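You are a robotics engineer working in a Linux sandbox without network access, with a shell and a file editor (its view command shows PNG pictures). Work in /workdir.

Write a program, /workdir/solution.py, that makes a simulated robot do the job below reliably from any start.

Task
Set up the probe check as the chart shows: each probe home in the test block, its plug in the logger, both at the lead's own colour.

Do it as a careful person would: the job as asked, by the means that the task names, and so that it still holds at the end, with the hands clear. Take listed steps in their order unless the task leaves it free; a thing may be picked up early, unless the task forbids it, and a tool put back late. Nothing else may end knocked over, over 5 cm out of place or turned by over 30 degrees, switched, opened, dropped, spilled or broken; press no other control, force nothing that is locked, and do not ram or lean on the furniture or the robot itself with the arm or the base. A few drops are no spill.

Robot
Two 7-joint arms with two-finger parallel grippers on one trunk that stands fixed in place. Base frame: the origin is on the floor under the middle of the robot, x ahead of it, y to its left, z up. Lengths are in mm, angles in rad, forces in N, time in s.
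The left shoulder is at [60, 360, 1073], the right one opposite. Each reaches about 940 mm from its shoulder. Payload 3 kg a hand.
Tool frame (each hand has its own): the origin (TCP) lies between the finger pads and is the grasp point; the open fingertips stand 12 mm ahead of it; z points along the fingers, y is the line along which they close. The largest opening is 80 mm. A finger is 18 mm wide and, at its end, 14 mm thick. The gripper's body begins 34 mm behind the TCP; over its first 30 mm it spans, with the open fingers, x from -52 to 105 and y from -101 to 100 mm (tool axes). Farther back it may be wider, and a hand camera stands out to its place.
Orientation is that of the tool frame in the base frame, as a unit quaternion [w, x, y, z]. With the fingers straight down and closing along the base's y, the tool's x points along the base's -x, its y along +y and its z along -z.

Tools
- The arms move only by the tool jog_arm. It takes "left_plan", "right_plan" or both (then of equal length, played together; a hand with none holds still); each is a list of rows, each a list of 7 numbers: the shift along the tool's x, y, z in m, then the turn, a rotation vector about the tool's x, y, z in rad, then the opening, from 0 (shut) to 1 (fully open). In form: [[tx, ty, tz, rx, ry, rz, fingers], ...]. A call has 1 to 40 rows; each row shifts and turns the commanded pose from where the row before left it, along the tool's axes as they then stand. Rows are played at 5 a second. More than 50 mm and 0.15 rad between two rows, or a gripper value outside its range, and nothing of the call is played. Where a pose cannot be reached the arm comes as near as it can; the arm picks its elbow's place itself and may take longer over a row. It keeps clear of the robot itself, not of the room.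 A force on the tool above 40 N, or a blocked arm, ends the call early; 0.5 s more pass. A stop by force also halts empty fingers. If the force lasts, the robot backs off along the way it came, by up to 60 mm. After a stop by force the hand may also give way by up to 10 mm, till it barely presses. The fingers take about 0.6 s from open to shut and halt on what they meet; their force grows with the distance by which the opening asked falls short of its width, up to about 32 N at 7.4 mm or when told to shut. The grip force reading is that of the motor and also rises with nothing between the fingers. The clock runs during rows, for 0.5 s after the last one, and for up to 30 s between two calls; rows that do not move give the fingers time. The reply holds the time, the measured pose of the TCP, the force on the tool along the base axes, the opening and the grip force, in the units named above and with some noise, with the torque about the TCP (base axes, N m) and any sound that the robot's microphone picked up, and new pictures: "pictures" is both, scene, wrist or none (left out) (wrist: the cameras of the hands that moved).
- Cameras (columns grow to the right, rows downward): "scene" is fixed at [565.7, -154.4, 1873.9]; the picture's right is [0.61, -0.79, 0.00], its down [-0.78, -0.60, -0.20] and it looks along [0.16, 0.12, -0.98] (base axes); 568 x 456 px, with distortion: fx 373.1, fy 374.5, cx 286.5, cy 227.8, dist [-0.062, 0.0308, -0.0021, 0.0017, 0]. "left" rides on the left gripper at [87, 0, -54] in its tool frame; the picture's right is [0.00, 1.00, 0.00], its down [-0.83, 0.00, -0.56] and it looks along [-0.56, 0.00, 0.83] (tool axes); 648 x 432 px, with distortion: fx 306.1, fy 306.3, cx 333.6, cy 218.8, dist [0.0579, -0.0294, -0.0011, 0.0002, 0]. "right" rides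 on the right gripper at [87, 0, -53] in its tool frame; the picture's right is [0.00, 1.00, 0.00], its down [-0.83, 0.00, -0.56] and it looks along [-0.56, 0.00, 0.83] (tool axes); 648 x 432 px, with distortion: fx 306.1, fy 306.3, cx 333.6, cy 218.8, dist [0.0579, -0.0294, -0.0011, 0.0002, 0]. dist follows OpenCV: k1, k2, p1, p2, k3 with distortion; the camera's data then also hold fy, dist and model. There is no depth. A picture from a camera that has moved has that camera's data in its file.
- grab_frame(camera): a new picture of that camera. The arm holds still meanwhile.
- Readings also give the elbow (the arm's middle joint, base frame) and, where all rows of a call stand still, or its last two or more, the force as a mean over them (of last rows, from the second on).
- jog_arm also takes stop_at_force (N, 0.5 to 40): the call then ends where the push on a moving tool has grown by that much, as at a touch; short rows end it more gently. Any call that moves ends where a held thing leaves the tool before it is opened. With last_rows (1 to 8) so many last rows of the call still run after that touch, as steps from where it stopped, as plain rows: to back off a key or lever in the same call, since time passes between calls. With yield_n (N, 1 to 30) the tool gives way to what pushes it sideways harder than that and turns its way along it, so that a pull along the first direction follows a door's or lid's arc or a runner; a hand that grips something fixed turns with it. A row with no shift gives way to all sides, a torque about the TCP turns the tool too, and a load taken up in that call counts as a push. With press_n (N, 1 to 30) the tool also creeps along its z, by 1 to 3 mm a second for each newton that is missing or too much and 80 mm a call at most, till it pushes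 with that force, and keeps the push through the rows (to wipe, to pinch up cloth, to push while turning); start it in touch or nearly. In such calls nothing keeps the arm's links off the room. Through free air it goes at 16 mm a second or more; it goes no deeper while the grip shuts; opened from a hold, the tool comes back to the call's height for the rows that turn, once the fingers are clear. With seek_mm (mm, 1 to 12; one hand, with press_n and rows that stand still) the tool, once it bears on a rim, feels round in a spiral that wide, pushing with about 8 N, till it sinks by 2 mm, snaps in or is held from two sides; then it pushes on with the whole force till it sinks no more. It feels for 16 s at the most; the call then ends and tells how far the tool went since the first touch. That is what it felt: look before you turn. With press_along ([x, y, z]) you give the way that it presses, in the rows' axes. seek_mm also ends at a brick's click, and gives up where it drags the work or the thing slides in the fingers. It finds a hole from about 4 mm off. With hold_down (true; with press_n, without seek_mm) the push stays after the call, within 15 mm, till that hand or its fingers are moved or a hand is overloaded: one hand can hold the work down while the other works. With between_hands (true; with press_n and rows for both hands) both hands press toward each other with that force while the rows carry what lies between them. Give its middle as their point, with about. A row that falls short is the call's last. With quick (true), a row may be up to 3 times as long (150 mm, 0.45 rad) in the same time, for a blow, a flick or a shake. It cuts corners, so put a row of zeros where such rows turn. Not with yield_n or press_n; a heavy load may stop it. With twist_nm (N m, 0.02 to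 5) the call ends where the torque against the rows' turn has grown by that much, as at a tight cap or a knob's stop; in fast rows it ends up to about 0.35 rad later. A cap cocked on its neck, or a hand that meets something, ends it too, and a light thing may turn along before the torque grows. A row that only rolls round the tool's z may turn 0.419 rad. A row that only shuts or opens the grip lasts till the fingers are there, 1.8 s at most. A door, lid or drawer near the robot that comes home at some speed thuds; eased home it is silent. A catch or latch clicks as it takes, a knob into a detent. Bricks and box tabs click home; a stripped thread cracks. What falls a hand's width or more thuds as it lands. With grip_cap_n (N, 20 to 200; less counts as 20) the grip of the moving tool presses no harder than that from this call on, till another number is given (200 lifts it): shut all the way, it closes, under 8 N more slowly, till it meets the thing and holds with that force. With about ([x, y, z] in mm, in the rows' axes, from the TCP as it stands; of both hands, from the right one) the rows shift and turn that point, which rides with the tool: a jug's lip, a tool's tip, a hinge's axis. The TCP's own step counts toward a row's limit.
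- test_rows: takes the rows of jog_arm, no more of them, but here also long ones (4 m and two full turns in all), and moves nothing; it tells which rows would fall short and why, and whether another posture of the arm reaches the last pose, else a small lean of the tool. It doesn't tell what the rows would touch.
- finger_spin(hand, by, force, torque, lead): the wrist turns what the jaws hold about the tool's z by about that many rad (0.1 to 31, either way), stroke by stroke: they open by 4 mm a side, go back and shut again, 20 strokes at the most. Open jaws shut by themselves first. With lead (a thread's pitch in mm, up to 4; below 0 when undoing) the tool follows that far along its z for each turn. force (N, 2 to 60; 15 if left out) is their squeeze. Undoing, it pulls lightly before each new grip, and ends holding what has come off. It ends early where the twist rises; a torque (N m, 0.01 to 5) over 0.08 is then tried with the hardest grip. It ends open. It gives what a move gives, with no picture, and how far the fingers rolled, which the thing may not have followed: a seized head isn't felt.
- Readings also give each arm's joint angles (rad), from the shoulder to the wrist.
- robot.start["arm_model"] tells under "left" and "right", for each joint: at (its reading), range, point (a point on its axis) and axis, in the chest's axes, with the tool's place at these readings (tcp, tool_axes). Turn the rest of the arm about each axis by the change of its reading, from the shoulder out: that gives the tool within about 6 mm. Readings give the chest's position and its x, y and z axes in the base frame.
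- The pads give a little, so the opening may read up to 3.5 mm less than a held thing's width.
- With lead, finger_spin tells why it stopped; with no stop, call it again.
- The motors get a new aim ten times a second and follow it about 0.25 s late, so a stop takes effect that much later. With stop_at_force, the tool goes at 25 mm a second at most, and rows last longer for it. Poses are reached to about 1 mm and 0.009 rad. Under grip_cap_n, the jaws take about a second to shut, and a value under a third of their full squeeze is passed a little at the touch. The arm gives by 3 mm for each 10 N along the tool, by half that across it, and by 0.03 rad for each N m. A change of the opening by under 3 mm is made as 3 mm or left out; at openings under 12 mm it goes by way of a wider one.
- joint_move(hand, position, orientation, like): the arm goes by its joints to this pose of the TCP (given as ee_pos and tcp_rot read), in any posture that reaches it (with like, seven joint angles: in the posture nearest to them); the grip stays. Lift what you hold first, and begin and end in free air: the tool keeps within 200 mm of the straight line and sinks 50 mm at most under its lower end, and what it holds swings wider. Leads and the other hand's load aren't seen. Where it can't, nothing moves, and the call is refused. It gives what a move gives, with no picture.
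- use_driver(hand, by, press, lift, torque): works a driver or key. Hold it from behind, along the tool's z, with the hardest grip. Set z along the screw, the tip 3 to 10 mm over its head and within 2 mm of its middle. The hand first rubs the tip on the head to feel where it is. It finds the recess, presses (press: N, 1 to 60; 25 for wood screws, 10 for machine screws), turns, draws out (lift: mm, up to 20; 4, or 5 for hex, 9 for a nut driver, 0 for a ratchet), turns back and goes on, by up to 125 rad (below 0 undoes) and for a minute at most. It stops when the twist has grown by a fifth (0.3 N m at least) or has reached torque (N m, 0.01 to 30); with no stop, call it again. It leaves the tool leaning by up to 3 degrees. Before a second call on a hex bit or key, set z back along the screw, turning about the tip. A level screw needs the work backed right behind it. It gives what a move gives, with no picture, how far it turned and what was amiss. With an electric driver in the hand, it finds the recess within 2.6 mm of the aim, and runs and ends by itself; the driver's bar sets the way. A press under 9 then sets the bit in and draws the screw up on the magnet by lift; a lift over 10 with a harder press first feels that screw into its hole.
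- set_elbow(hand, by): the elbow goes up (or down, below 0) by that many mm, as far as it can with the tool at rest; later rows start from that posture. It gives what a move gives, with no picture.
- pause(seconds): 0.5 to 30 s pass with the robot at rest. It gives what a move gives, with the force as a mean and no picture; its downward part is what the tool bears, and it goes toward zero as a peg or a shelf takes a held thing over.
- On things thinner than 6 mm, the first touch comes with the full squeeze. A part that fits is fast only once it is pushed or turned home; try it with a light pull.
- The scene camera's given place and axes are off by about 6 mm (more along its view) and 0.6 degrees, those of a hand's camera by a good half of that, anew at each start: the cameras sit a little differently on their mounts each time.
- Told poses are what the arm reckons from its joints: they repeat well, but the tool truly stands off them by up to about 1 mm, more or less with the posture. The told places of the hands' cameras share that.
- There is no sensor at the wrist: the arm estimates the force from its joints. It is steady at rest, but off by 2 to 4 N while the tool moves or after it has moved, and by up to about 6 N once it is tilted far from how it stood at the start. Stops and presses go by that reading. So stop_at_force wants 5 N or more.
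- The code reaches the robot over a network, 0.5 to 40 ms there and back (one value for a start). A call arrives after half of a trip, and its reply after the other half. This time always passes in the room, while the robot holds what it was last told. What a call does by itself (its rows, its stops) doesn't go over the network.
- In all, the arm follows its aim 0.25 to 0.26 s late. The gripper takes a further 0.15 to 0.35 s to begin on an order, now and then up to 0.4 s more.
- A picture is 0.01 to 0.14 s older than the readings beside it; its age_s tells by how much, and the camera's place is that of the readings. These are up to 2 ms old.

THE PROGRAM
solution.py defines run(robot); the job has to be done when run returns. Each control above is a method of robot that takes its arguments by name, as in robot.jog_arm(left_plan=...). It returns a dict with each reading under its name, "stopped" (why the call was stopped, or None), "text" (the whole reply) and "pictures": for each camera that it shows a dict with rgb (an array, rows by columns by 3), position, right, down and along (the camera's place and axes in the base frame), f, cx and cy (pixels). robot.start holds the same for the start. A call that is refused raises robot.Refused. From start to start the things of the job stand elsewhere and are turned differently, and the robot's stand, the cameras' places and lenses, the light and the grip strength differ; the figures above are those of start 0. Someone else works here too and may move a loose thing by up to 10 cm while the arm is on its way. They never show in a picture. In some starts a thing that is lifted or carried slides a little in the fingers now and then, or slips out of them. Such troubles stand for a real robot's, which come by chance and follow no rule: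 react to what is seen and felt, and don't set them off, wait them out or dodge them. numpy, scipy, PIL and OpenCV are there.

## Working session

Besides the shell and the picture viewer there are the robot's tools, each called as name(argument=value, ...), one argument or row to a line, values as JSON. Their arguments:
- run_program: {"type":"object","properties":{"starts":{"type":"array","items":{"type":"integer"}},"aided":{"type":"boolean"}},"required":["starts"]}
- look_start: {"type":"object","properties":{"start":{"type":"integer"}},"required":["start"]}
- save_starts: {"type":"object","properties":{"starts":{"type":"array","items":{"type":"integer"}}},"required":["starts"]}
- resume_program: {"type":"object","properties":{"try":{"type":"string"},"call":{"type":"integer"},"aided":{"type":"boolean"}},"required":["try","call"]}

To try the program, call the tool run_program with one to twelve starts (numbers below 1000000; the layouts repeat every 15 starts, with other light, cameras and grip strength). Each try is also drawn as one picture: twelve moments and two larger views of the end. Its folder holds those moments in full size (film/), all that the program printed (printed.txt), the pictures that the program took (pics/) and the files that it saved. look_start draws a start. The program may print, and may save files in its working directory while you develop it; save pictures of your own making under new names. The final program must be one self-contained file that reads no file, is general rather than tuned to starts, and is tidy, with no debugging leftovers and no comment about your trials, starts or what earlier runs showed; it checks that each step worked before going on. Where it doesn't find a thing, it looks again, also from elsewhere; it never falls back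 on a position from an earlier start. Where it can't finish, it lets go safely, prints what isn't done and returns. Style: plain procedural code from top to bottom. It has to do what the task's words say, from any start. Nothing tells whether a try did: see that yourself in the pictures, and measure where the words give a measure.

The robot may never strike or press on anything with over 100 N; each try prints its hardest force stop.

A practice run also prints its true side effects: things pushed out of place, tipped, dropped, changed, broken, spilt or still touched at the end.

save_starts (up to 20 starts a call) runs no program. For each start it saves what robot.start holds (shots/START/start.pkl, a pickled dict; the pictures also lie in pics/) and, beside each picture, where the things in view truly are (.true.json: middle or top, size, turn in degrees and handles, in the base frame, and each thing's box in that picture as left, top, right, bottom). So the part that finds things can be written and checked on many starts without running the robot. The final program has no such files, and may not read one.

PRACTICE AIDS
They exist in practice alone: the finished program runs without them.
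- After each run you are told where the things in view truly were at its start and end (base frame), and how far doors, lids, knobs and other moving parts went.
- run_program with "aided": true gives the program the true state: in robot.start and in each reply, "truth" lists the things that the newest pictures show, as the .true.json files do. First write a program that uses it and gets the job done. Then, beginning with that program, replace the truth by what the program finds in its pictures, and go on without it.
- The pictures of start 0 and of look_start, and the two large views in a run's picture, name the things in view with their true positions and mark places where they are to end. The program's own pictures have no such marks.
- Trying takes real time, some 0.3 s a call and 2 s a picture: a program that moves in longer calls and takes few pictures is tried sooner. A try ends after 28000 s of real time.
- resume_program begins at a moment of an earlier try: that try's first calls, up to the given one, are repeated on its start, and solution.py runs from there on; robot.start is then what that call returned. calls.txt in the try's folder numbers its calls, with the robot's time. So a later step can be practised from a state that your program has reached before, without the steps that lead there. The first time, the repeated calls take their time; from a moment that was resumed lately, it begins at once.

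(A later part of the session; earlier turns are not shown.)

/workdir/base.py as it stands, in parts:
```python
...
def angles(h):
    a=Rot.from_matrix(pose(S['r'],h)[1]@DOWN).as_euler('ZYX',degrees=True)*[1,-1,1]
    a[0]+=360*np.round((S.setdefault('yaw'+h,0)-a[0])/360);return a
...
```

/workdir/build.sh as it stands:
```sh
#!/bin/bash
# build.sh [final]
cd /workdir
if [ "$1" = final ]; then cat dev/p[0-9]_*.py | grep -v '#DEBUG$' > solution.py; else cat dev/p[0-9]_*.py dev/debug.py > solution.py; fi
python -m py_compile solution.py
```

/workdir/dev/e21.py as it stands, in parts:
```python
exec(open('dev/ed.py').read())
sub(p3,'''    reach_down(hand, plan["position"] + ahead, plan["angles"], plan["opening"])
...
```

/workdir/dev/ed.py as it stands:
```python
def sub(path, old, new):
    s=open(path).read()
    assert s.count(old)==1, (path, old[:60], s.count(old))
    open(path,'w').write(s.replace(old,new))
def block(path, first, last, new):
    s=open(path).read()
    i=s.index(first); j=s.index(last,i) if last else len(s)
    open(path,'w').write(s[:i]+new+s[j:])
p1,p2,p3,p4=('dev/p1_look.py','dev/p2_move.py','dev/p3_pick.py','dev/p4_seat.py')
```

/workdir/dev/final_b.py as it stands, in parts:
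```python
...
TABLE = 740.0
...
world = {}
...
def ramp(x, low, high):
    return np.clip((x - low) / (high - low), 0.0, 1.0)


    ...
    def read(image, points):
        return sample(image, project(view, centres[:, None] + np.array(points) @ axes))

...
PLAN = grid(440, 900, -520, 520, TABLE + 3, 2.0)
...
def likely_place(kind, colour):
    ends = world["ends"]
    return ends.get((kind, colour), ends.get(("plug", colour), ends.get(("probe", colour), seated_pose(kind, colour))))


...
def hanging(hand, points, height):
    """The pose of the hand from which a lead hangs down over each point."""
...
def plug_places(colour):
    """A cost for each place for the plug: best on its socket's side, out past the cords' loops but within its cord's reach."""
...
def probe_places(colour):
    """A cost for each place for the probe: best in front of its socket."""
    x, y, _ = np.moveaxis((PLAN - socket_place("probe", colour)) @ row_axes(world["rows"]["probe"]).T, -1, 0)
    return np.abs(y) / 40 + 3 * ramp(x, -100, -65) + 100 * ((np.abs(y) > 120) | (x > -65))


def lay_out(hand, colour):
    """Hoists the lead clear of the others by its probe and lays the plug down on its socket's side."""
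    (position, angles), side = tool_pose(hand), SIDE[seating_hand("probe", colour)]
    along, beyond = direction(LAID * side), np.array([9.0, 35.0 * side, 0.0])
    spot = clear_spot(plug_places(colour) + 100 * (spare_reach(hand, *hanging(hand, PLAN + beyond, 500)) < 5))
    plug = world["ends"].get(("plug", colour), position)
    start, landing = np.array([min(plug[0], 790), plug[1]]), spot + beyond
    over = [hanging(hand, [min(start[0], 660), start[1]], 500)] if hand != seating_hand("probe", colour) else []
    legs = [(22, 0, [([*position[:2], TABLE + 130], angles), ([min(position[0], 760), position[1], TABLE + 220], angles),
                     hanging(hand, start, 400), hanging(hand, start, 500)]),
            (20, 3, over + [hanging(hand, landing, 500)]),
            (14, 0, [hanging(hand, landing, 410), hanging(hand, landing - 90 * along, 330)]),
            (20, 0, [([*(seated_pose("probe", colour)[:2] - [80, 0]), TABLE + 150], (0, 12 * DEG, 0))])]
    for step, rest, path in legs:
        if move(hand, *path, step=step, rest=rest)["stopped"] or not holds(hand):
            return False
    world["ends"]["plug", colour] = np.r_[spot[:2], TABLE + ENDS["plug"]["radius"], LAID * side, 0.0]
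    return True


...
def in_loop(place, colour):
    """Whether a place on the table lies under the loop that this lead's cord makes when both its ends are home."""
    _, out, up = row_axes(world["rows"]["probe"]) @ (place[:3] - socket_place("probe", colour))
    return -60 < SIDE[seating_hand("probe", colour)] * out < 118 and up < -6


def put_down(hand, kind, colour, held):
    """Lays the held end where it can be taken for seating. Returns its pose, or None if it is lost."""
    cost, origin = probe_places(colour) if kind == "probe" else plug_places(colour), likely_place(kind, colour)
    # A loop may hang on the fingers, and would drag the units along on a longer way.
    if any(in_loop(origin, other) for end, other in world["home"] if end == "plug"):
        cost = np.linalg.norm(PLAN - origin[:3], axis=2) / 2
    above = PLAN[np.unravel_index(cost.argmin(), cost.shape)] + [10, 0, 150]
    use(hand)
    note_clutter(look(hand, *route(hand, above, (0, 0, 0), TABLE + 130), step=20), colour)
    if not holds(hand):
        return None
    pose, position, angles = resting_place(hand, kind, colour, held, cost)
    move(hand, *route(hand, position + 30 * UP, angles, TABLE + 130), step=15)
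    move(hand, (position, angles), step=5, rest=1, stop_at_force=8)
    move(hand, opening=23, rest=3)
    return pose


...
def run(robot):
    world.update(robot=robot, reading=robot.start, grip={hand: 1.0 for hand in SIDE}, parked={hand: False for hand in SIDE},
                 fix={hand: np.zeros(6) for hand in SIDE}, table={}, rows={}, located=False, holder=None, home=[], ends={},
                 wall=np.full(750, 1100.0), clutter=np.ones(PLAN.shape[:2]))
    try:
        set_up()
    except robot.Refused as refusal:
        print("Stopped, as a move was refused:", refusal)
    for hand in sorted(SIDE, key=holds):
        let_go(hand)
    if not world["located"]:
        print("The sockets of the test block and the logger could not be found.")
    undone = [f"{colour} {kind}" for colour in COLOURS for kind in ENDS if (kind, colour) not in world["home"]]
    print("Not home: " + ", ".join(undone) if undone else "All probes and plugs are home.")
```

```bash
cd /workdir && cat dev/p3_pick.py
```

```text
# ---------------------------------------------------------------- finding an end and planning its grasp

PLAN = grid(440, 900, -520, 520, TABLE + 3, 2.0)


def note_wall(view):
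    """Records how far back the table is free, before something large and white: the chart."""
    points = grid(840, 1100, -750, 750, TABLE, 2.0)
    pixels = project(view, points)
    white = (sample(view["shades"]["white"], pixels) > 0.5) & (pixels[..., 1] < 305) & ~hidden(view, points)
    for operation, size in ((cv2.MORPH_OPEN, (4, 24)), (cv2.MORPH_CLOSE, (13, 13)), (cv2.MORPH_OPEN, (15, 15))):
        white = cv2.morphologyEx(white.astype(np.uint8), operation, np.ones(size, np.uint8))
    front = np.where(white.any(0), points[white.argmax(0), 0, 0], 1100.0)
    world["wall"] = np.minimum(world["wall"], cv2.erode(front[None], np.ones((1, 21), np.uint8))[0])


def note_clutter(view, own):
    """Records where anything but the own lead lies on the table."""
    pixels = project(view, PLAN)
    free = cv2.dilate(view["shades"][own], np.ones((5, 5), np.uint8)) if own else 0.0
    taken = 1.0 - sample(np.maximum(view["bare"], free), pixels, np.nan)
    world["clutter"] = np.where(np.isfinite(taken) & (pixels[..., 1] < 300) & ~hidden(view, PLAN), taken, world["clutter"])


def seated_pose(kind, colour):
    row = world["rows"][kind]
    return np.r_[socket_place(kind, colour) - ENDS[kind]["half"] * direction(row[3]), row[3], 0.0]


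def loose_ends(view, colour):
    """The well seen ends of this lead, leaving out those that are home."""
    ends = [end for end in spot_ends(view, colour) if end["score"] > 1.0 and (end["kind"], colour) not in world["home"]]
    for kind in ENDS:
        if (kind, colour) in world["home"]:
            seat = project(view, seated_pose(kind, colour)[:3])
            size = 25 * view["f"] / np.linalg.norm(seated_pose(kind, colour)[:3] - view["position"])
            ends = [end for end in ends if np.linalg.norm(project(view, end["pose"][:3]) - seat) > size]
    return ends


def find(view, kind, colour, near):
    """The pose of a loose end of this kind, or of the piece of cord nearest to a place; or None."""
    if kind == "cord":
        return next(iter(cord_pieces(view, colour, near)), None)
    poses = {end["kind"]: end["pose"] for end in loose_ends(view, colour)[::-1]}
    if kind in poses:
        poses[kind], _ = climb(lambda trials: end_score(view, colour, kind, trials), poses[kind], [1, 1, 0, 0.04, 0])
    world["ends"].update({(seen, colour): pose for seen, pose in poses.items()})
    return poses.get(kind)


def look_down(x, y, height, yaw=0.0, hand=None):
    """A view of the table around a place, from the hand on that side."""
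    if hand is None:
        hand = "left" if y > 0 else "right"
        hand = OTHER[hand] if world["parked"][hand] and abs(y) < 120 else hand
    use(hand)
    move(hand, *route(hand, (np.clip(x, 560, 760), y, TABLE + height), (yaw, -10 * DEG, 0)))
    view = look(hand, opening=80)
    tag("search")  #DEBUG
    return view


def survey(hand, own=None):
    """Looks over this hand's side of the table, and notes the ends and the clutter there. Returns the last view."""
    best, y = {}, world["rows"]["probe"][1] + 240 * SIDE[hand]
    use(hand)
    for x, z, pitch in ((640, 230, -12), (720, 250, 2))[:1 if own else 2]:
        view = look(hand, *route(hand, (x, y, TABLE + z), (0, pitch * DEG, 0)), opening=80)
        tag("survey")  #DEBUG
        note_wall(view)
        for kind in UNITS:
            fit = fit_row(view, kind)
            if fit and np.linalg.norm(fit[0] - world["rows"][kind]) > 5:
                note("! moved", kind, (fit[0] - world["rows"][kind]).round())  #DEBUG
                world["rows"][kind] = fit[0]
        note_clutter(view, own)
        for colour in COLOURS:
            for end in loose_ends(view, colour):
                if end["score"] > best.get((end["kind"], colour), 0):
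                    best[end["kind"], colour], world["ends"][end["kind"], colour] = end["score"], end["pose"]
    return view


def likely_place(kind, colour):
    ends = world["ends"]
    return ends.get((kind, colour), ends.get(("plug", colour), ends.get(("probe", colour), seated_pose(kind, colour))))


def search_end(kind, colour):
    """Looks for an end from one place after another, beginning where it is likely to be. Returns its pose or None."""
    middle, guess = world["rows"]["probe"][1], likely_place(kind, colour)
    side = 1 if guess[1] > middle else -1
    places = [(guess[0] + 10, guess[1], 200, 0)]
    for s in (side, -side):
        places += [(620, middle + 220 * s, 230, 0), (750, middle + 260 * s, 230, 0), (580, middle + 40 * s, 200, 0),
                   (760, middle + 60 * s, 260, 0), (660, middle + 300 * s, 200, -70 * s), (660, middle + 450 * s, 260, 0)]
    for x, y, height, yaw in places:
        pose = find(look_down(x, y, height, yaw * DEG), kind, colour, guess)
        if pose is not None:
            return pose
    return None


def hand_points(openings):
    """Points on the outside of the hand in the tool frame, for each opening; the first eight are the fingertips."""
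    body = [(x, y, -35) for x in (-19, -6, 6, 19) for y in np.arange(-88, 89, 16)]
    body += [(x, y, z) for x in (-31, 31) for y in np.arange(-90, 91, 22.5) for z in (-46, -75, -110)]
    body += [(x, y, z) for x in (-18, 18) for y in (-101, 101) for z in (-45, -75, -110)]
    body += [(x, y, z) for y in (-24, 0, 24) for x, z in ((-52, -45), (-52, -81), (60, -45), (87, -43), (107, -68), (85, -95))]
    fingers = np.array([(x, s * y, z) for z, thick in ((12, 14), (-5, 19), (-22, 25)) for x in (-9, 9) for s in (-1, 1)
                        for y in (0.01, thick)])
    fingers = fingers + np.reshape(openings, (-1, 1, 1)) / 2 * np.sign(fingers) * [0, 1, 0]
    return np.concatenate([fingers, np.broadcast_to(body, (len(fingers), len(body), 3))], 1)


def obstacle_distance(points, beside=None):
    """How far each point is from the block, the logger, the chart and the ends that are home, but for one kind of them."""
    boxes = [unit_box(kind) for kind in UNITS]
    for kind, colour in world["home"]:
        if kind != beside:
            size = np.array([ENDS[kind]["half"] + 5, ENDS[kind]["radius"], ENDS[kind]["radius"]])
            axes = row_axes(world["rows"][kind])
            boxes.append((seated_pose(kind, colour)[:3] - 5 * axes[0], axes, size))
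    wall = world["wall"][np.clip((points[..., 1] + 750) / 2, 0, 749).astype(int)]
    least = wall + 0.15 * (points[..., 2] - TABLE) - points[..., 0]
    for middle, axes, half in boxes:
        out = np.abs((points - middle) @ axes.T) - half
        least = np.minimum(least, np.linalg.norm(np.maximum(out, 0), axis=-1) + np.minimum(out.max(-1), 0))
    return least


def clearance(positions, angles, openings, beside=None):
    """The least distance from the hand to the obstacles, and from its body to the table."""
    points = positions[:, None] + hand_points(openings) @ np.swapaxes(orientation(angles), 1, 2)
    return np.minimum(obstacle_distance(points, beside).min(1), points[:, 24:, 2].min(1) - TABLE - 12)


def holding_pose(held, centre, heading, roll=0.0):
    """The hand's pose that puts the held end (middle and axis in the tool frame) level at this place and heading."""
    axes = orientation((heading, np.arctan2(held[1][2], -held[1][0]), roll))
    axes = Rotation.from_rotvec(np.cross(axes @ held[1], direction(heading))).as_matrix() @ axes
    angles = Rotation.from_matrix(axes * [-1.0, 1.0, -1.0]).as_euler("ZYX") * [1, -1, 1]
    angles[0] = nearest_turn(angles[0], heading)
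    return centre - axes @ held[0], angles


def seating_hand(kind, colour):
    """The hand on the socket's side pushes the end home; the other one steadies the block or the logger."""
    return "left" if world["order"][kind].index(colour) < 4 else "right"


def seating_roll(kind, colour, held, margin=0.0):
    """The least sideways lean with which the seating hand can put an end that is held so into its socket, or None."""
    hand, seat = seating_hand(kind, colour), seated_pose(kind, colour)
    if held[1][0] > -np.cos(29 * DEG) or not -2 < held[0][2] < 15:
        return None
    for roll in np.array([0, 3, -3, 6, -6]) * DEG:
        position, angles = holding_pose(held, seat[:3], seat[3], roll)
        room = clearance(position[None], angles[None], [18.0], kind)[0]
        if spare_reach(hand, position, angles) > 3 + 3 * margin and room > 0.5 + margin and angles[1] > margin * DEG:
            return roll
    return None


def planned_hold(shift, pitch, depth=7.5):
    axis = np.array([-np.cos(pitch), 0.0, np.sin(pitch)])
    return np.array([0.0, 0.0, depth]) - shift * axis, axis


def clutter_cost(view, kind, pose, positions, angles, openings):
    """How much of other things lies where the fingers would come down, or between them and the end."""
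    points = grid(pose[0] - 70, pose[0] + 70, pose[1] - 70, pose[1] + 70, pose[2] - 2, 1.0)
    local = np.abs((points - pose[:3]) @ np.array([direction(pose[3]), direction(pose[3] + np.pi / 2)]).T)
    shape = ENDS.get(kind, CORD)
    own = (local[..., 0] < shape["half"] + 12) & (local[..., 1] < shape["radius"] + 1.5)
    taken = ((sample(view["bare"], project(view, points), 1.0) < 0.5) & ~own).astype(np.uint8)
    thick = cv2.morphologyEx(taken, cv2.MORPH_OPEN, cv2.getStructuringElement(cv2.MORPH_ELLIPSE, (9, 9)))
    tips = np.array([(x, s * y, 10.0) for x in np.arange(-10, 11, 4) for s in (-1, 1) for y in np.arange(-5, 16, 2.5) + 0.01])
    sides = np.array([s for _ in range(6) for s in (-1, 1) for _ in range(9)])
    tips = tips + openings[:, None, None] / 2 * sides[:, None] * [0, 1, 0]
    spots = (positions[:, None] + tips @ np.swapaxes(orientation(angles), 1, 2) - points[0, 0])[..., [1, 0]]
    return 25 * sample(taken.astype(np.float32), spots).mean(1) + 100 * sample(thick.astype(np.float32), spots).mean(1)


def plan_grasp(kind, colour, pose, view=None):
    """The best way to take an end or a cord that lies at this pose, or None. One that does not allow seating costs more."""
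    radius, along = ENDS.get(kind, CORD)["radius"], direction(pose[3], pose[4])
    shifts = {"probe": (1.0, -3.0, 5.0, -7.0), "plug": (-2.5, -5.0, 2.0), "cord": (0.0,)}[kind]
    shift, slant, pitch, roll, turn, gap = combinations(
        shifts, np.arange(-45, 46, 15) * DEG, np.arange(-12, 25, 6) * DEG, np.arange(-8, 9, 4) * DEG, (0, np.pi), (5.0, 2.5)).T
    openings = 2 * radius / np.cos(slant) + 18 * np.tan(np.abs(slant)) + 2 * gap + 6 * (kind == "cord")
    angles = np.stack([pose[3] + slant + turn, pitch, roll], 1)
    axes, grips = orientation(angles), pose[:3] + shift[:, None] * along
    lowest = (hand_points(openings)[:, :8] @ axes[:, 2, :, None])[..., 0].min(1)
    depth = np.maximum(7.0, (1.0 - radius - lowest) / -axes[:, 2, 2])
    positions = grips - depth[:, None] * axes[:, :, 2]
    room = np.minimum(*(clearance(positions + 2 * UP - back * axes[:, :, 2], angles, openings) for back in (0, 35)))
    cost = np.abs(pitch / DEG - 12) / 10 + (slant / DEG / 18) ** 2 + np.abs(roll / DEG) / 4 + np.abs(shift - shifts[0]) / 8
    cost += (5 - gap) / 4 + 3 * ramp(depth + radius, 16, 19) + 3 * ramp(room, 12, 2) + 1e3 * ((room < 2) | (depth + radius > 19))
    if view is not None:
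        cost += clutter_cost(view, kind, pose, positions, angles, openings)
    plans, direct = [], np.zeros(len(cost), bool)
    if kind == "cord":
        cost += np.abs(roll / DEG) + np.abs(pitch / DEG) / 3
    else:
        for s, p in combinations(shifts, np.unique(pitch[pitch > 0])):
            if seating_roll(kind, colour, planned_hold(s, p), 2.5) is not None:
                direct |= (shift == s) & (pitch == p) & (turn == 0)
        cost += 14 * ~direct
    for hand in SIDE:
        angles[:, 0] = wrist_yaw(hand, positions, angles[:, 0])
        spare = spare_reach(hand, positions, angles)
        total = cost + 3 * ramp(spare, 25, 5) + 1e3 * (spare < 5) + ramp(spare, 150, 25)
        if kind != "cord" and hand != seating_hand(kind, colour):
            total += 3 if kind == "probe" else 16
        i = total.argmin()
        note("plan", hand, round(total[i], 1), "shift", shift[i], "slant", round(slant[i] / DEG), (angles[i] / DEG).round(), "open", round(openings[i]), "depth", round(depth[i], 1), "room", round(room[i]), "spare", round(spare[i]), direct[i])  #DEBUG
        plans.append(dict(cost=total[i], hand=hand, position=positions[i], angles=angles[i].copy(), opening=openings[i],
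                          grip=grips[i], pose=pose, view=view))
    plan = min(plans, key=lambda p: p["cost"])
    return plan if plan["cost"] < 1e3 else None


def held_pose(hand, held):
    position, angles = tool_pose(hand)
    centre, along = position + orientation(angles) @ held[0], orientation(angles) @ held[1]
    return np.r_[centre, np.arctan2(along[1], along[0]), np.arcsin(along[2])]


def check_hold(hand, kind, held, view):
    """The hold as the hand's own camera shows it, or None if the end is not seen there."""
    pose, share = fit_held(view, kind, held_pose(hand, held))
    position, angles = tool_pose(hand)
    seen = (pose[:3] - position) @ orientation(angles), direction(pose[3], pose[4]) @ orientation(angles)
    note("hold", seen[0], "yaw", round(seen[1][1] / DEG, 2), "pitch", round(np.arcsin(seen[1][2]) / DEG, 2), "share", round(share, 2))  #DEBUG
    world["held"] = seen  #DEBUG
    return seen if share > 0.52 and holds(hand) else None


def cords_across(view, kind, colour, pose):
    """The colours of the other leads whose cords lie across the grip of the end at this pose, or loop over a plug."""
    half, heights = ENDS[kind]["half"] - 2, (6.0,) if kind == "probe" else (6.0, 20.0, 34.0)
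    pixels = project(view, pose[:3] + np.array([grid(-half, half, -4.5, 5, z, 1.5) for z in heights]) @ row_axes(pose))
    distinct = [other for other in COLOURS if other not in (colour, "white", "brown") and (colour, other) != ("brown", "orange")]
    return [other for other in distinct if sample(view["shades"][other], pixels).mean((1, 2)).max() > 0.05]


def crowding(view, kind, colour, pose):
    """Shifts of the end in its own axes, and for each how many square mm of other things would lie close beside it."""
    shifts, shape = grid(-70, 71, -70, 71, 0.0, 1.0), ENDS[kind]
    pixels, along, across = project(view, pose[:3] - 2 * UP + shifts @ row_axes(pose)), shifts[..., 0], np.abs(shifts[..., 1])
    own = cv2.dilate(sample(view["shades"][colour], pixels), np.ones((5, 5), np.uint8)) > 0.4
    own |= (np.abs(along) < shape["half"] + 2) & (across < shape["radius"] + 1)
    own |= (-16 < along + shape["half"]) & (along < shape["half"] + shape["pin"] + 8) & (across < np.where(along > 0, 3.5, 5.5))
    other = ((sample(view["bare"], pixels) < 0.5) & ~own).astype(np.float32)
    other = cv2.morphologyEx(other, cv2.MORPH_OPEN, np.ones((2, 2), np.uint8))
    return shifts, cv2.boxFilter(other, -1, (27, 2 * int(shape["half"]) + 19), normalize=False)


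def lift_off(hand):
    position, angles = tool_pose(hand)
    move(hand, (position - 50 * orientation(angles)[:, 2], angles), step=15)


def line_up(kind, colour, plan):
    """Looks again from close by and plans anew, till the plan stands. Returns it, or None; a bump puts the units in doubt."""
    for _ in range(3):
        if plan is None:
            break
        hand, back = plan["hand"], -orientation(plan["angles"])[:, 2]
        use(hand)
        view = look(hand, *route(hand, plan["position"] + 85 * back, plan["angles"]), opening=max(plan["opening"], 30))
        tag("hover")  #DEBUG
        if view["stopped"]:
            note("! bump")  #DEBUG
            world["located"] = False
            lift_off(hand)
            break
        pose = find(view, kind, colour, plan["grip"])
        if pose is None:
            view = look_down(plan["grip"][0] + 10, plan["grip"][1], 180, hand=hand)
            pose = find(view, kind, colour, plan["grip"])
        if pose is None:
            break
        note("hover", pose)  #DEBUG
        before, plan = plan, plan_grasp(kind, colour, pose, view)
        if plan and plan["hand"] == hand and np.linalg.norm(plan["grip"] - before["grip"]) < 25:
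            return plan
    return None


def reach_down(hand, position, angles, opening):
    """Lowers the open hand along its fingers to this pose, or till it touches."""
    back = -orientation(angles)[:, 2]
    turning = abs(tool_pose(hand)[1][0] - angles[0]) > 50 * DEG or np.linalg.norm(tool_pose(hand)[0] - position) > 120
    way = route(hand, position + 85 * back, angles) if turning else []
    move(hand, *way, (position + 60 * back, angles), opening=opening, step=30)
    move(hand, (position + 22 * back, angles), step=20, rest=2)
    move(hand, (position, angles), step=5, rest=1, stop_at_force=9)


def run_up(kind, colour, plan):
    """How far ahead of a plug under a loop the fingers come down, to slide back from there and brush the loop away."""
    if kind != "plug" or not cords_across(plan["view"], kind, colour, plan["pose"]):
        return np.zeros(3)
    hand, view, angles, opening = plan["hand"], plan["view"], plan["angles"], plan["opening"]
    ways = np.arange(0, 61, 10)[:, None] * direction(plan["pose"][3])
    tips = grid(-12, 13, -opening / 2 - 14, opening / 2 + 15, 12.0, 2.0).reshape(-1, 3) @ orientation(angles).T
    descent = tips - np.array([2, 14, 26])[:, None, None] * orientation(angles)[:, 2]
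    others = np.max([view["shades"][other] for other in COLOURS if other not in (colour, "white", "brown")], 0)
    places = plan["position"] + ways
    cost = 100 * sample(others, project(view, places[:, None] + descent.reshape(-1, 3))).mean(1)
    room = np.minimum(spare_reach(hand, places, angles), clearance(places + 2 * UP, angles[None], [opening]))
    note("! run up", cost.round(1), room.round())  #DEBUG
    return ways[np.argmin(cost + np.linalg.norm(ways, axis=1) / 40 + 100 * (room < 3))]


def set_aside(kind, colour, plan):
    """Moves an end away from a cord beside it, with the fingertips too high to catch that. Returns whether it did."""
    hand, pose = plan["hand"], plan["pose"]
    shifts, crowd = crowding(plan["view"], kind, colour, pose)
    note("crowd", crowd[70, 70], cords_across(plan["view"], kind, colour, pose))  #DEBUG
    if crowd[70, 70] < CROWDED or pose[2] > TABLE + 15 or cords_across(plan["view"], kind, colour, pose):
        return False
    cost = cv2.GaussianBlur(crowd, (0, 0), 5) + 0.2 * np.linalg.norm(shifts, axis=2)
    cost += 1e4 * ((np.abs(shifts[..., 0] + 5) > 20) | (np.abs(shifts[..., 1]) > 45))
    shift = shifts[np.unravel_index(cost.argmin(), cost.shape)] @ row_axes(pose)
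    start, angles = np.r_[plan["grip"][:2], TABLE + 16.6], plan["angles"] * [1, 0, 0]
    places, attitudes = np.array([start, start + shift]), np.array([angles, angles])
    note("! aside", crowd[70, 70], shift.round(), cost.min().round(), clearance(places, attitudes, [plan["opening"]] * 2))  #DEBUG
    if cost.min() > 30 or min(*spare_reach(hand, places, attitudes), *clearance(places, attitudes, [plan["opening"]] * 2)) < 2:
        return False
    reach_down(hand, start, angles, plan["opening"])
    move(hand, opening=0, rest=4)
    move(hand, (start + 6 * UP, angles), (start + shift + 6 * UP, angles), (start + shift + UP, angles), step=4, stop_at_force=8)
    move(hand, opening=22, rest=3)
    lift_off(hand)
    world["ends"][kind, colour] = pose + [*shift, 0, 0]
    return True


def take(kind, colour, pose):
    """Grasps the end at this pose and lifts it, unless a cord is caught with it. Returns the hand and the hold, or None."""
    plan = line_up(kind, colour, plan_grasp(kind, colour, pose))
    if plan and set_aside(kind, colour, plan):
        plan = line_up(kind, colour, plan_grasp(kind, colour, world["ends"][kind, colour]))
    if plan is None:
        return None
    hand, pose, position, angles = (plan[key] for key in ("hand", "pose", "position", "angles"))
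    ahead = run_up(kind, colour, plan)
    reach_down(hand, position + ahead + 2 * UP * ahead.any(), angles, plan["opening"])
    if ahead.any():
        move(hand, (position + 2 * UP, angles), (position, angles), step=5, rest=1, stop_at_force=9)
    began = world["reading"]["t"]
    on_cord = move(hand, opening=0, rest=4)["t"] - began > 4.0
    position, angles = tool_pose(hand)
    axes = orientation(angles)
    along = direction(pose[3], pose[4]) @ axes
    axis = unit(along * [1, 0, 1])
    held = ((plan["grip"] - position) @ axes * [1, 0, 1] + ((pose[:3] - plan["grip"]) @ axes @ along) * axis, axis)
    world["held"] = held  #DEBUG
    if holds(hand) and not on_cord:
        view = look(hand, (position - 20 * axes[:, 2], angles), (position - 20 * axes[:, 2] + 40 * UP, angles), step=15)
        tag("lifted")  #DEBUG
        held = (check_hold(hand, kind, held, view) if axis[0] < 0 else None) or held
        if holds(hand) and not (kind == "probe" and cords_across(view, kind, colour, held_pose(hand, held))):
            return hand, held
        if holds(hand):
            move(hand, (position - 20 * axes[:, 2], angles), (position + UP, angles), step=5, stop_at_force=8)
    note("! refused", on_cord, world["reading"][hand + "_opening"])  #DEBUG
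    move(hand, opening=plan["opening"], rest=3)
    lift_off(hand)
    return None
```

```bash
cd /workdir && cat dev/p2_move.py; cat dev/debug.py
```

```text
# ---------------------------------------------------------------- moving the hands

UPRIGHT = [0.0, -0.6, 0.0, 2.75, 0.0, 1.0, 0.0]


def orientation(angles):
    angles = np.asarray(angles, float)
    turns = Rotation.from_euler("ZYX", angles.reshape(-1, 3) * [1, -1, 1])
    return turns.as_matrix().reshape(angles.shape + (3,)) * [-1.0, 1.0, -1.0]


def bearing(hand, position):
    return np.arctan2(position[..., 1] - 360.0 * SIDE[hand], position[..., 0] - 60.0)


def wrist_yaw(hand, position, yaw):
    """The same yaw, counted in the turn that the last joint can give."""
    return nearest_turn(yaw, bearing(hand, position) - 45 * DEG * SIDE[hand])


def spare_reach(hand, position, angles):
    """How many mm the arm has to spare at this pose; below zero it is out of reach or past the last joint's end."""
    fingers = orientation(angles)[..., 2]
    arm = position - 207.0 * fingers - [60.0, 360.0 * SIDE[hand], 1073.0]
    along = np.sum(arm * fingers, -1)
    spare = 719.4 - np.hypot(along, np.sqrt(np.sum(arm * arm, -1) - along ** 2) - 88.0)
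    twist = np.abs(SIDE[hand] * (np.asarray(angles)[..., 0] - bearing(hand, position)) / DEG + 45)
    return np.minimum(spare, 3 * (158 - twist))


def tool_pose(hand):
    reading = world["reading"]
    position = np.array(reading[hand + "_ee_pos"], float)
    w, x, y, z = reading[hand + "_tcp_rot"]
    axes = Rotation.from_quat([x, y, z, w]).as_matrix()
    angles = Rotation.from_matrix(axes * [-1.0, 1.0, -1.0]).as_euler("ZYX") * [1, -1, 1]
    angles[0] = nearest_turn(angles[0], bearing(hand, position) + SIDE[hand] * reading[hand + "_joint angles"][6])
    return position, angles


def holds(hand):
    return world["grip"][hand] == 0 and 9.0 < world["reading"][hand + "_opening"] < 15.0


def path_rows(hand, path, grip, step):
    (position, angles), rows = tool_pose(hand), []
    axes = orientation(angles)
    for goal, goal_angles in path:
        goal, goal_angles = np.asarray(goal, float), np.asarray(goal_angles, float)
        count = int(max(np.linalg.norm(goal - position) / step, np.linalg.norm(goal_angles - angles) / 0.13)) + 1
        for i in range(1, count + 1):
            after = orientation(angles + (goal_angles - angles) * i / count)
            shift, turn = (goal - position) @ axes / count / 1000, Rotation.from_matrix(axes.T @ after).as_rotvec()
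            rows.append([*map(float, shift), *map(float, turn), grip])
            axes = after
        position, angles = goal, goal_angles
    return rows


def move(hand, *path, opening=None, step=40.0, rest=0, picture=False, **options):
    """Takes the hand through the poses (position, angles) and then rests for some rows. Returns the reply."""
    grip = world["grip"][hand] if opening is None else float(opening) / 80.0
    rows = path_rows(hand, path, grip, step) + [[0.0] * 6 + [grip]] * rest
    for first in range(0, len(rows), 40):
        pictures = "wrist" if picture and first + 40 >= len(rows) else "none"
        reading = world["robot"].jog_arm(**{hand + "_plan": rows[first:first + 40]}, pictures=pictures, **options)
        world["reading"], world["grip"][hand] = reading, grip
        trace(hand, reading, path)  #DEBUG
        if reading["stopped"]:
            break
    return reading


def look(hand, *path, **options):
    """Moves the hand, lets it settle and returns what its camera sees."""
    reading = move(hand, *path, rest=3, picture=True, **options)
    stopped = reading["stopped"]
    if stopped:
        reading = move(hand, rest=3, picture=True)
    view = dict(plain_view(reading["pictures"][hand], world["fix"][hand]), stopped=stopped)
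    keep(hand, reading)  #DEBUG
    if hand not in world["table"]:
        world["table"][hand] = table_colour(view)
    return add_shades(view, world["table"][hand])


def route(hand, position, angles, height=TABLE + 160):
    """A way to a pose that goes over the logger, and turns the hand only well in front of the chart."""
    start, attitude = tool_pose(hand)
    position, angles = np.asarray(position, float), np.asarray(angles, float)
    way = [([*start[:2], max(start[2], height)], attitude), ([min(start[0], 720), start[1], max(start[2], height)], attitude),
           ([min(position[0], 720), position[1], max(position[2], height)], angles),
           ([*position[:2], max(position[2], height)], angles), (position, angles)]
    before = [(start, attitude)] + way
    return [b for a, b in zip(before, way) if np.linalg.norm(np.subtract(a[0], b[0])) > 1 or b is way[2]]


def park(hand):
    """Takes the hand to the side, and sets its arm upright again if the elbow has swung out."""
    if world["parked"][hand]:
        return
    reading = move(hand, *route(hand, (390, 450 * SIDE[hand], TABLE + 290), (0, 0, 0)))
    world["parked"][hand] = not reading["stopped"]
    if world["parked"][hand] and abs(reading[hand + "_joint angles"][2]) > 0.4:
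        try:
            world["reading"] = world["robot"].joint_move(hand=hand, position=reading[hand + "_ee_pos"],
                                                         orientation=reading[hand + "_tcp_rot"], like=UPRIGHT)
            trace(hand, world["reading"], []); note("! posture", reading[hand + "_joint angles"][2], world["reading"][hand + "_joint angles"][2])  #DEBUG
        except world["robot"].Refused as refusal:
            print("The arm stays as it is:", refusal)


def use(hand):
    """Gets the other hand out of the way, and this one's arm into a good posture if it is empty."""
    park(OTHER[hand])
    if abs(world["reading"][hand + "_joint angles"][2]) > 1.0 and not holds(hand):
        park(hand)
    world["parked"][hand] = False


# ---------------------------------------------------------------- finding the block and the logger

def find_rows(view):
    """Finds both rows and the order of their colours in a view that shows them whole: near their last places, or anywhere."""
    found = {}
    for kind in UNITS:
        fit = kind in world["rows"] and fit_row(view, kind)
        found[kind] = (fit[0], world["order"][kind], 1.0) if fit else read_colours(view, kind, search_row(view, kind)[0])
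    note("rows", [(f[0], round(float(f[2]), 2), "".join(c[0] for c in f[1])) for f in found.values()])  #DEBUG
    if min(match for _, _, match in found.values()) < 0.55:
        return False
    world["rows"] = {kind: row for kind, (row, _, _) in found.items()}
    world["order"] = {kind: order for kind, (_, order, _) in found.items()}
    return True


def locate_units():
    """Looks for the block and the logger from one place after another, unless they are located. Returns whether they are."""
    for hand, y in (("left", 0), ("right", 0), ("left", 150), ("right", -150), ("left", 300), ("right", -300)):
        if not world["located"]:
            use(hand)
            world["located"] = find_rows(look(hand, *route(hand, (560, y, TABLE + 260), (0, 12 * DEG, 0)), opening=80))
    return world["located"]


def calibrate(hand):
    """Finds how the hand's camera truly sits on its mount, from several views of the sockets."""
    use(hand)
    side, middle, seen = SIDE[hand], world["rows"]["probe"], []
    prior = x = np.r_[np.zeros(6), world["rows"]["probe"], world["rows"]["plug"]]
    for dx, dy, z, yaw, pitch, roll in ((-110, 30, 250, 0, 10, 0), (-80, 30, 140, 0, 8, 0), (-60, -20, 110, 25, 5, 0),
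                                        (20, 40, 180, 0, -10, 0), (-50, 110, 110, -35, 10, 0), (-60, 70, 150, 0, 22, -15)):
        position = (middle[0] + dx, middle[1] + side * dy, TABLE + z)
        angles = np.array([side * yaw, pitch, side * roll]) * DEG
        view = look(hand, *([(position, angles)] if seen else route(hand, position, angles)), opening=80)
        for i, kind in enumerate(UNITS):
            fit = fit_row(view, kind)
            if fit:
                seen.append((view, i, fit[1]))
        if not seen:
            continue

        def residuals(x):
            return np.concatenate([row_misfit(with_fix(v, x), x[6 + 4 * i:10 + 4 * i], edges) for v, i, edges in seen])

        x = solve(residuals, prior, [3, 3, 4, 0.6, 0.6, 0.6] + 2 * [20, 20, 1, 0.1], x, 2.0, 3)
        x = solve(residuals, prior, [3, 3, 4, 0.6, 0.6, 0.6] + 2 * [20, 20, 1, 0.1], x, 0.4, 5)
        world["fix"][hand], world["rows"] = x[:6], {"probe": x[6:10], "plug": x[10:14]}
    note("calibrated", hand, x, len(seen), np.median(np.abs(residuals(x))).round(2))  #DEBUG
    return len(seen) >= 6

import pickle, os
np.set_printoptions(precision=2, suppress=True, linewidth=250)
LOG = []
OUT = []
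STATE = {}
LIMIT = 8
CAP = 2600
FILM = False
PROBES_ONLY = False
RESUME = None
def resumed():
    if RESUME:
        state = pickle.loads(pickle.load(open(RESUME[0] + "/state.pkl", "rb"))[RESUME[1]])
        world.update(state)
    return bool(RESUME)
def note(*words):
    OUT.append(f"[{world.get('calls', 0)}] " + " ".join(str(w) for w in words))
    if words[0] == "=====":
        STATE[world["calls"]] = pickle.dumps({k: v for k, v in world.items() if k not in ("robot", "reading", "views")})
def begin(kind, colour):
    world["job"] = (kind, colour)
    note("=====", kind, colour, world["reading"]["t"])
JOINTS = []
def trace(hand, reading, path):
    world["calls"] = world.get("calls", 0) + 1
    extra = " | ".join(l for l in reading["text"].split("\n") if not l.startswith(("left_", "right_", "chest", "t:", "left joints", "right joints")))
    p, a = tool_pose(hand)
    if reading["t"] > CAP:
        raise SystemExit("cap")
    JOINTS.append((world["calls"], reading["left_joint angles"], reading["right_joint angles"], reading["left_opening"], reading["right_opening"]))
    err = np.round(p - path[-1][0], 1) if len(path) else ""
    other = "left" if hand == "right" else "right"
    hold = f"H{reading[other + '_wrist_force']}" if np.linalg.norm(reading[other + "_wrist_force"]) > 8 else ""
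    note("   ", hand[0], reading["t"], p.round(1), (a / DEG).round(1), "err", err, "F", reading[hand + "_wrist_force"], hold, "o", reading[hand + "_opening"], extra[:260])
def keep(hand, reading):
    LOG.append(dict(call=world["calls"], hand=hand, pic=reading["pictures"][hand], truth=reading.get("truth"), pose=tool_pose(hand), opening=reading[hand + "_opening"],
                    fix=world["fix"][hand], table=world["table"].get(hand), rows=dict(world.get("rows", {})), order=world.get("order"), job=world.get("job"), held=world.get("held"), home=set(world.get("home", ()))))
def film(hand):
    reading = world["robot"].grab_frame(camera="scene")
    world["calls"] += 1
    LOG.append(dict(call=world["calls"], hand=hand, pic=reading["pictures"]["scene"], truth=reading.get("truth"), job=world.get("job"), tag="film"))
    note("film", [(t["name"], t["centre"]) for t in reading.get("truth", []) if t["name"].startswith(world["job"][1] + " p")])
def tag(name):
    LOG[-1]["tag"] = name
def finish():
    pickle.dump(LOG, open("log.pkl", "wb"))
    pickle.dump(JOINTS, open("joints.pkl", "wb"))
    pickle.dump(STATE, open("state.pkl", "wb"))
    open("notes.txt", "w").write("\n".join(OUT))
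_run = run
def run(robot):
    try:
        _run(robot)
    finally:
        finish()
```

```bash
cd /workdir && python - <<'EOF'
exec(open('dev/ed.py').read())
sub(p4, '''    legs = [(22, 0, [([*position[:2], TABLE + 130], angles), ([min(position[0], 760), position[1], TABLE + 220], angles),
                     hanging(hand, start, 400), hanging(hand, start, 500)]),
''', '''    raised, hoisted = [min(position[0], 760), position[1], TABLE + 220], hanging(hand, start, 400)
    legs = [(22, 0, [([*position[:2], TABLE + 130], angles), (raised, angles), (raised, [hoisted[1][0], *angles[1:]]),
                     hoisted, hanging(hand, start, 500)]),
''')
sub(p4, '''    """Lays the held end where it can be taken for seating. Returns its pose, or None if it is lost."""
    cost, origin = probe_places(colour) if kind == "probe" else plug_places(colour), likely_place(kind, colour)
    # A loop may hang on the fingers, and would drag the units along on a longer way.
    if any(in_loop(origin, other) for end, other in world["home"] if end == "plug"):
        cost = np.linalg.norm(PLAN - origin[:3], axis=2) / 2
''', '''    """Lays the held end where it can be taken for seating, not twice on one spot. Returns its pose, or None if it is lost."""
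    cost, origin = probe_places(colour) if kind == "probe" else plug_places(colour), likely_place(kind, colour)
    away = np.linalg.norm(PLAN - origin[:3], axis=2)
    if world["put"] == (kind, colour):
        cost += 20 * ramp(away, 50, 30)
    world["put"] = (kind, colour)
    # A loop may hang on the fingers, and would drag the units along on a longer way.
    if any(in_loop(origin, other) for end, other in world["home"] if end == "plug"):
        cost = away / 2
''')
sub(p4, '''wall=np.full(750, 1100.0), clutter=np.ones(PLAN.shape[:2]))''', '''put=None, wall=np.full(750, 1100.0), clutter=np.ones(PLAN.shape[:2]))''')
EOF
./build.sh && awk 'length>130 && !/#DEBUG$/' dev/p*.py; cat dev/s.sh; for r in runs/033_start121 runs/033_start135 runs/034_start130 runs/032_start117; do stat -c '%w %y %n' $r $r/printed.txt; done
```

```text
            if on and m[1]==hand: out+=f" {d0+p[0]-p0[0]:.0f}:{-F[0]:.0f}"+(f"({p[1]-p0[1]:.1f},{p[2]-p0[2]:.1f};{F[1]:.0f},{F[2]:.0f})" if F[0]<-5 and d0+p[0]-p0[0]<30 else '')
            on=True;e=vec(m[1]);d0=e[0];hand,p0,a0=last;out=f"{f[-2:]} {job[1][:3]} {hand} y{e[1]:.1f} z{e[2]:.1f} t{a0[1]-pitch:.1f} |"
#!/bin/bash
python dev/sum.py "$@" | grep -Ev "^[0-9]+@[0-9]+ (probe [a-z]+: h spot\S+( R\?)*( rest[0-9],\S+ h)? st( R\?)* e[4-7] SNAP(39|4[0-2]) o-?[01].[05]|plug [a-z]+: h( ! swing)? st( R\?)* e[4-7] SNAP1[3-6] o-?[01].[05]|survey :|check :( o-?[012].[05]){16})$" | cut -c1-${W:-400}
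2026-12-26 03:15:30.974227605 +0000 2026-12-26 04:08:15.882227605 +0000 runs/033_start121
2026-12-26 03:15:31.650227605 +0000 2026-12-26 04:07:25.646227605 +0000 runs/033_start121/printed.txt
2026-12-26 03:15:30.934227605 +0000 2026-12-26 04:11:00.022227605 +0000 runs/033_start135
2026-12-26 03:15:31.602227605 +0000 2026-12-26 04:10:03.446227605 +0000 runs/033_start135/printed.txt
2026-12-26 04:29:41.190227605 +0000 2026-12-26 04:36:06.270227605 +0000 runs/034_start130
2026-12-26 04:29:41.647903840 +0000 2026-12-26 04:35:54.827752936 +0000 runs/034_start130/printed.txt
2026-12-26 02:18:15.954227605 +0000 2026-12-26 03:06:44.270227605 +0000 runs/032_start117
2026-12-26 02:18:16.430129978 +0000 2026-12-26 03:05:36.778227605 +0000 runs/032_start117/printed.txt
```

run_program(
  starts=[125,117],
  aided=true,
)

```text
start 125: the program ran to its end; ended at 1545 s after 591 calls; force stops 0; side effects: none; picture: runs/035_start125/film.png
truly, at the start (base frame, mm): red lead middle [742.0, 376.0, 743.0]; red probe middle [723.0, 244.0, 747.0], turned 0.0 degrees; red plug middle [762.0, 264.0, 746.0], turned 0.0 degrees; blue lead middle [890.0, -357.0, 743.0]; blue probe middle [890.0, -223.0, 747.0], turned 172.0 degrees; blue plug middle [925.0, -249.0, 746.0], turned -8.0 degrees; green lead middle [558.0, 340.0, 743.0]; green probe middle [547.0, 206.0, 747.0], turned -176.0 degrees; green plug middle [587.0, 230.0, 746.0], turned 4.0 degrees; yellow lead middle [669.0, -358.0, 743.0]; yellow probe middle [650.0, -226.0, 747.0], turned -180.0 degrees; yellow plug middle [688.0, -246.0, 746.0], turned 0.0 degrees; white lead middle [827.0, 351.0, 743.0]; white probe middle [819.0, 218.0, 747.0], turned -174.0 degrees; white plug middle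 [859.0, 242.0, 746.0], turned 6.0 degrees; brown lead middle [730.0, -377.0, 743.0]
truly, at the end (base frame, mm): red lead middle [614.0, 156.0, 768.0]; red probe middle [658.0, 105.0, 762.0], turned 93.0 degrees; red plug middle [751.0, 122.0, 820.0], turned -96.0 degrees; blue lead middle [621.0, 119.0, 769.0]; blue probe middle [659.0, 73.0, 762.0], turned -88.0 degrees; blue plug middle [749.0, 90.0, 820.0], turned 84.0 degrees; green lead middle [611.0, 93.0, 771.0]; green probe middle [659.0, 41.0, 762.0], turned -89.0 degrees; green plug middle [747.0, 58.0, 820.0], turned -97.0 degrees; yellow lead middle [611.0, 66.0, 778.0]; yellow probe middle [661.0, 9.0, 762.0], turned 92.0 degrees; yellow plug middle [744.0, 26.0, 820.0], turned 87.0 degrees; white lead middle [621.0, -67.0, 778.0]; white probe middle [662.0, -23.0, 762.0], turned 92.0 degrees; white plug middle [742.0, -6.0, 820.0], turned 85.0 degrees; brown lead middle [617.0, -93.0, 771.0]
All probes and plugs are home.

start 117: the program ran to its end; ended at 1466 s after 579 calls; force stops 0; side effects: none; picture: runs/035_start117/film.png
truly, at the start (base frame, mm): red lead middle [706.0, 295.0, 743.0]; red probe middle [729.0, 164.0, 747.0], turned 16.0 degrees; red plug middle [759.0, 195.0, 746.0], turned 18.0 degrees; blue lead middle [829.0, -405.0, 743.0]; blue probe middle [888.0, -286.0, 747.0], turned 147.0 degrees; blue plug middle [908.0, -324.0, 746.0], turned -35.0 degrees; green lead middle [552.0, 361.0, 743.0]; green probe middle [584.0, 231.0, 747.0], turned -157.0 degrees; green plug middle [615.0, 266.0, 746.0], turned 23.0 degrees; yellow lead middle [640.0, -409.0, 743.0]; yellow probe middle [653.0, -276.0, 747.0], turned 166.0 degrees; yellow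 plug middle [686.0, -305.0, 746.0], turned -14.0 degrees; white lead middle [832.0, 328.0, 743.0]; white probe middle [844.0, 195.0, 747.0], turned -166.0 degrees; white plug middle [880.0, 225.0, 746.0], turned 14.0 degrees; brown lead middle [750.0, -459.0, 743.0]
truly, at the end (base frame, mm): red lead middle [622.0, 106.0, 768.0]; red probe middle [668.0, 66.0, 762.0], turned 90.0 degrees; red plug middle [753.0, 62.0, 820.0], turned 94.0 degrees; blue lead middle [636.0, 87.0, 768.0]; blue probe middle [668.0, 34.0, 762.0], turned 90.0 degrees; blue plug middle [753.0, 30.0, 820.0], turned 92.0 degrees; green lead middle [622.0, 44.0, 771.0]; green probe middle [668.0, 2.0, 762.0], turned -92.0 degrees; green plug middle [753.0, -2.0, 820.0], turned 91.0 degrees; yellow lead middle [622.0, 16.0, 773.0]; yellow probe middle [667.0, -30.0, 762.0], turned 90.0 degrees; yellow plug middle [753.0, -34.0, 820.0], turned 91.0 degrees; white lead middle [631.0, -118.0, 774.0]; white probe middle [667.0, -62.0, 762.0], turned 89.0 degrees; white plug middle [753.0, -66.0, 820.0], turned 87.0 degrees; brown lead middle [616.0, -136.0, 775.0]
All probes and plugs are home.
```

```bash
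cd /workdir && W=500 dev/s.sh runs/035*
```

```text
## runs/035_start117
92@246 probe green: h ! aside 136.0 [-17. -4. 0. h spot[574,164],5.0 st e5 SNAP41 o-1.0
361@951 plug blue: ! places [('blu', 262, 1, 0), ('red', 350, 1, 0), ('yel', 189, 0, 0), ('gre', 236, 0, 1) h st e5 SNAP15 o-0.5
387@1008 plug blue: ! places [('blu', 262, 0, 0), ('red', 346, 0, 0), ('gre', 236, 0, 1) h st e5 SNAP15 o-0.5
413@1065 plug red: ! places [('red', 346, 0, 0), ('gre', 236, 0, 0) h st e6 SNAP16 o-0.5
440@1127 plug green: ! places [('gre', 236, 0, 0) h st e5 SNAP16 o-1.0
467@1189 plug white: ! places [('whi', 185, 0, 0), ('bro', 285, 0, 0), ('pur', 350, 1, 0), ('ora', 298, 1, 0) h st e5 SNAP15 o0.0
494@1254 plug brown: ! places [('bro', 285, 0, 0), ('pur', 350, 0, 0), ('ora', 298, 0, 0) h st e6 SNAP16 o-0.5
520@1318 plug purple: ! places [('pur', 350, 0, 0), ('ora', 298, 0, 0) h st e5 SNAP16 o0.0
546@1382 plug orange: ! places [('ora', 298, 0, 0) h st e5 SNAP15 o0.0
## runs/035_start125
55@142 probe orange: h spot[594,-390],0.5 st e1 e6 SNAP42 o-1.5
273@747 probe white: h H? spot[660,-208],3.3 rest2,566,-22 h st e6 SNAP40 o-0.5
323@885 probe blue: h spot[666,202],4.1 rest14,596,158 h st e6 SNAP41 o-1.0
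374@1029 plug blue: ! places [('blu', 208, 0, 0), ('red', 352, 1, 0), ('yel', 250, 0, 0), ('gre', 306, 0, 1) h st e5 SNAP15 o-0.5
400@1085 plug red: ! places [('red', 352, 0, 0), ('yel', 250, 0, 0), ('gre', 306, 0, 1) h st e5 SNAP16 o-0.5
426@1145 plug yellow: ! places [('yel', 250, 0, 0), ('gre', 306, 0, 0) h st e5 SNAP15 o0.0
452@1205 plug green: ! places [('gre', 306, 0, 0) h st e5 SNAP16 o-1.0
478@1265 plug white: ! places [('whi', 203, 0, 0), ('bro', 278, 0, 0), ('pur', 255, 0, 0), ('ora', 344, 1, 0) h H? st e5 SNAP15 o-0.5
506@1333 plug brown: ! places [('bro', 278, 0, 0), ('pur', 255, 0, 0), ('ora', 344, 0, 0) h st e5 SNAP15 o-1.0
532@1396 plug purple: ! places [('pur', 255, 0, 0), ('ora', 344, 0, 0) h st e5 SNAP15 o0.0
558@1459 plug orange: ! places [('ora', 343, 0, 0) h st e5 SNAP15 o0.0
```

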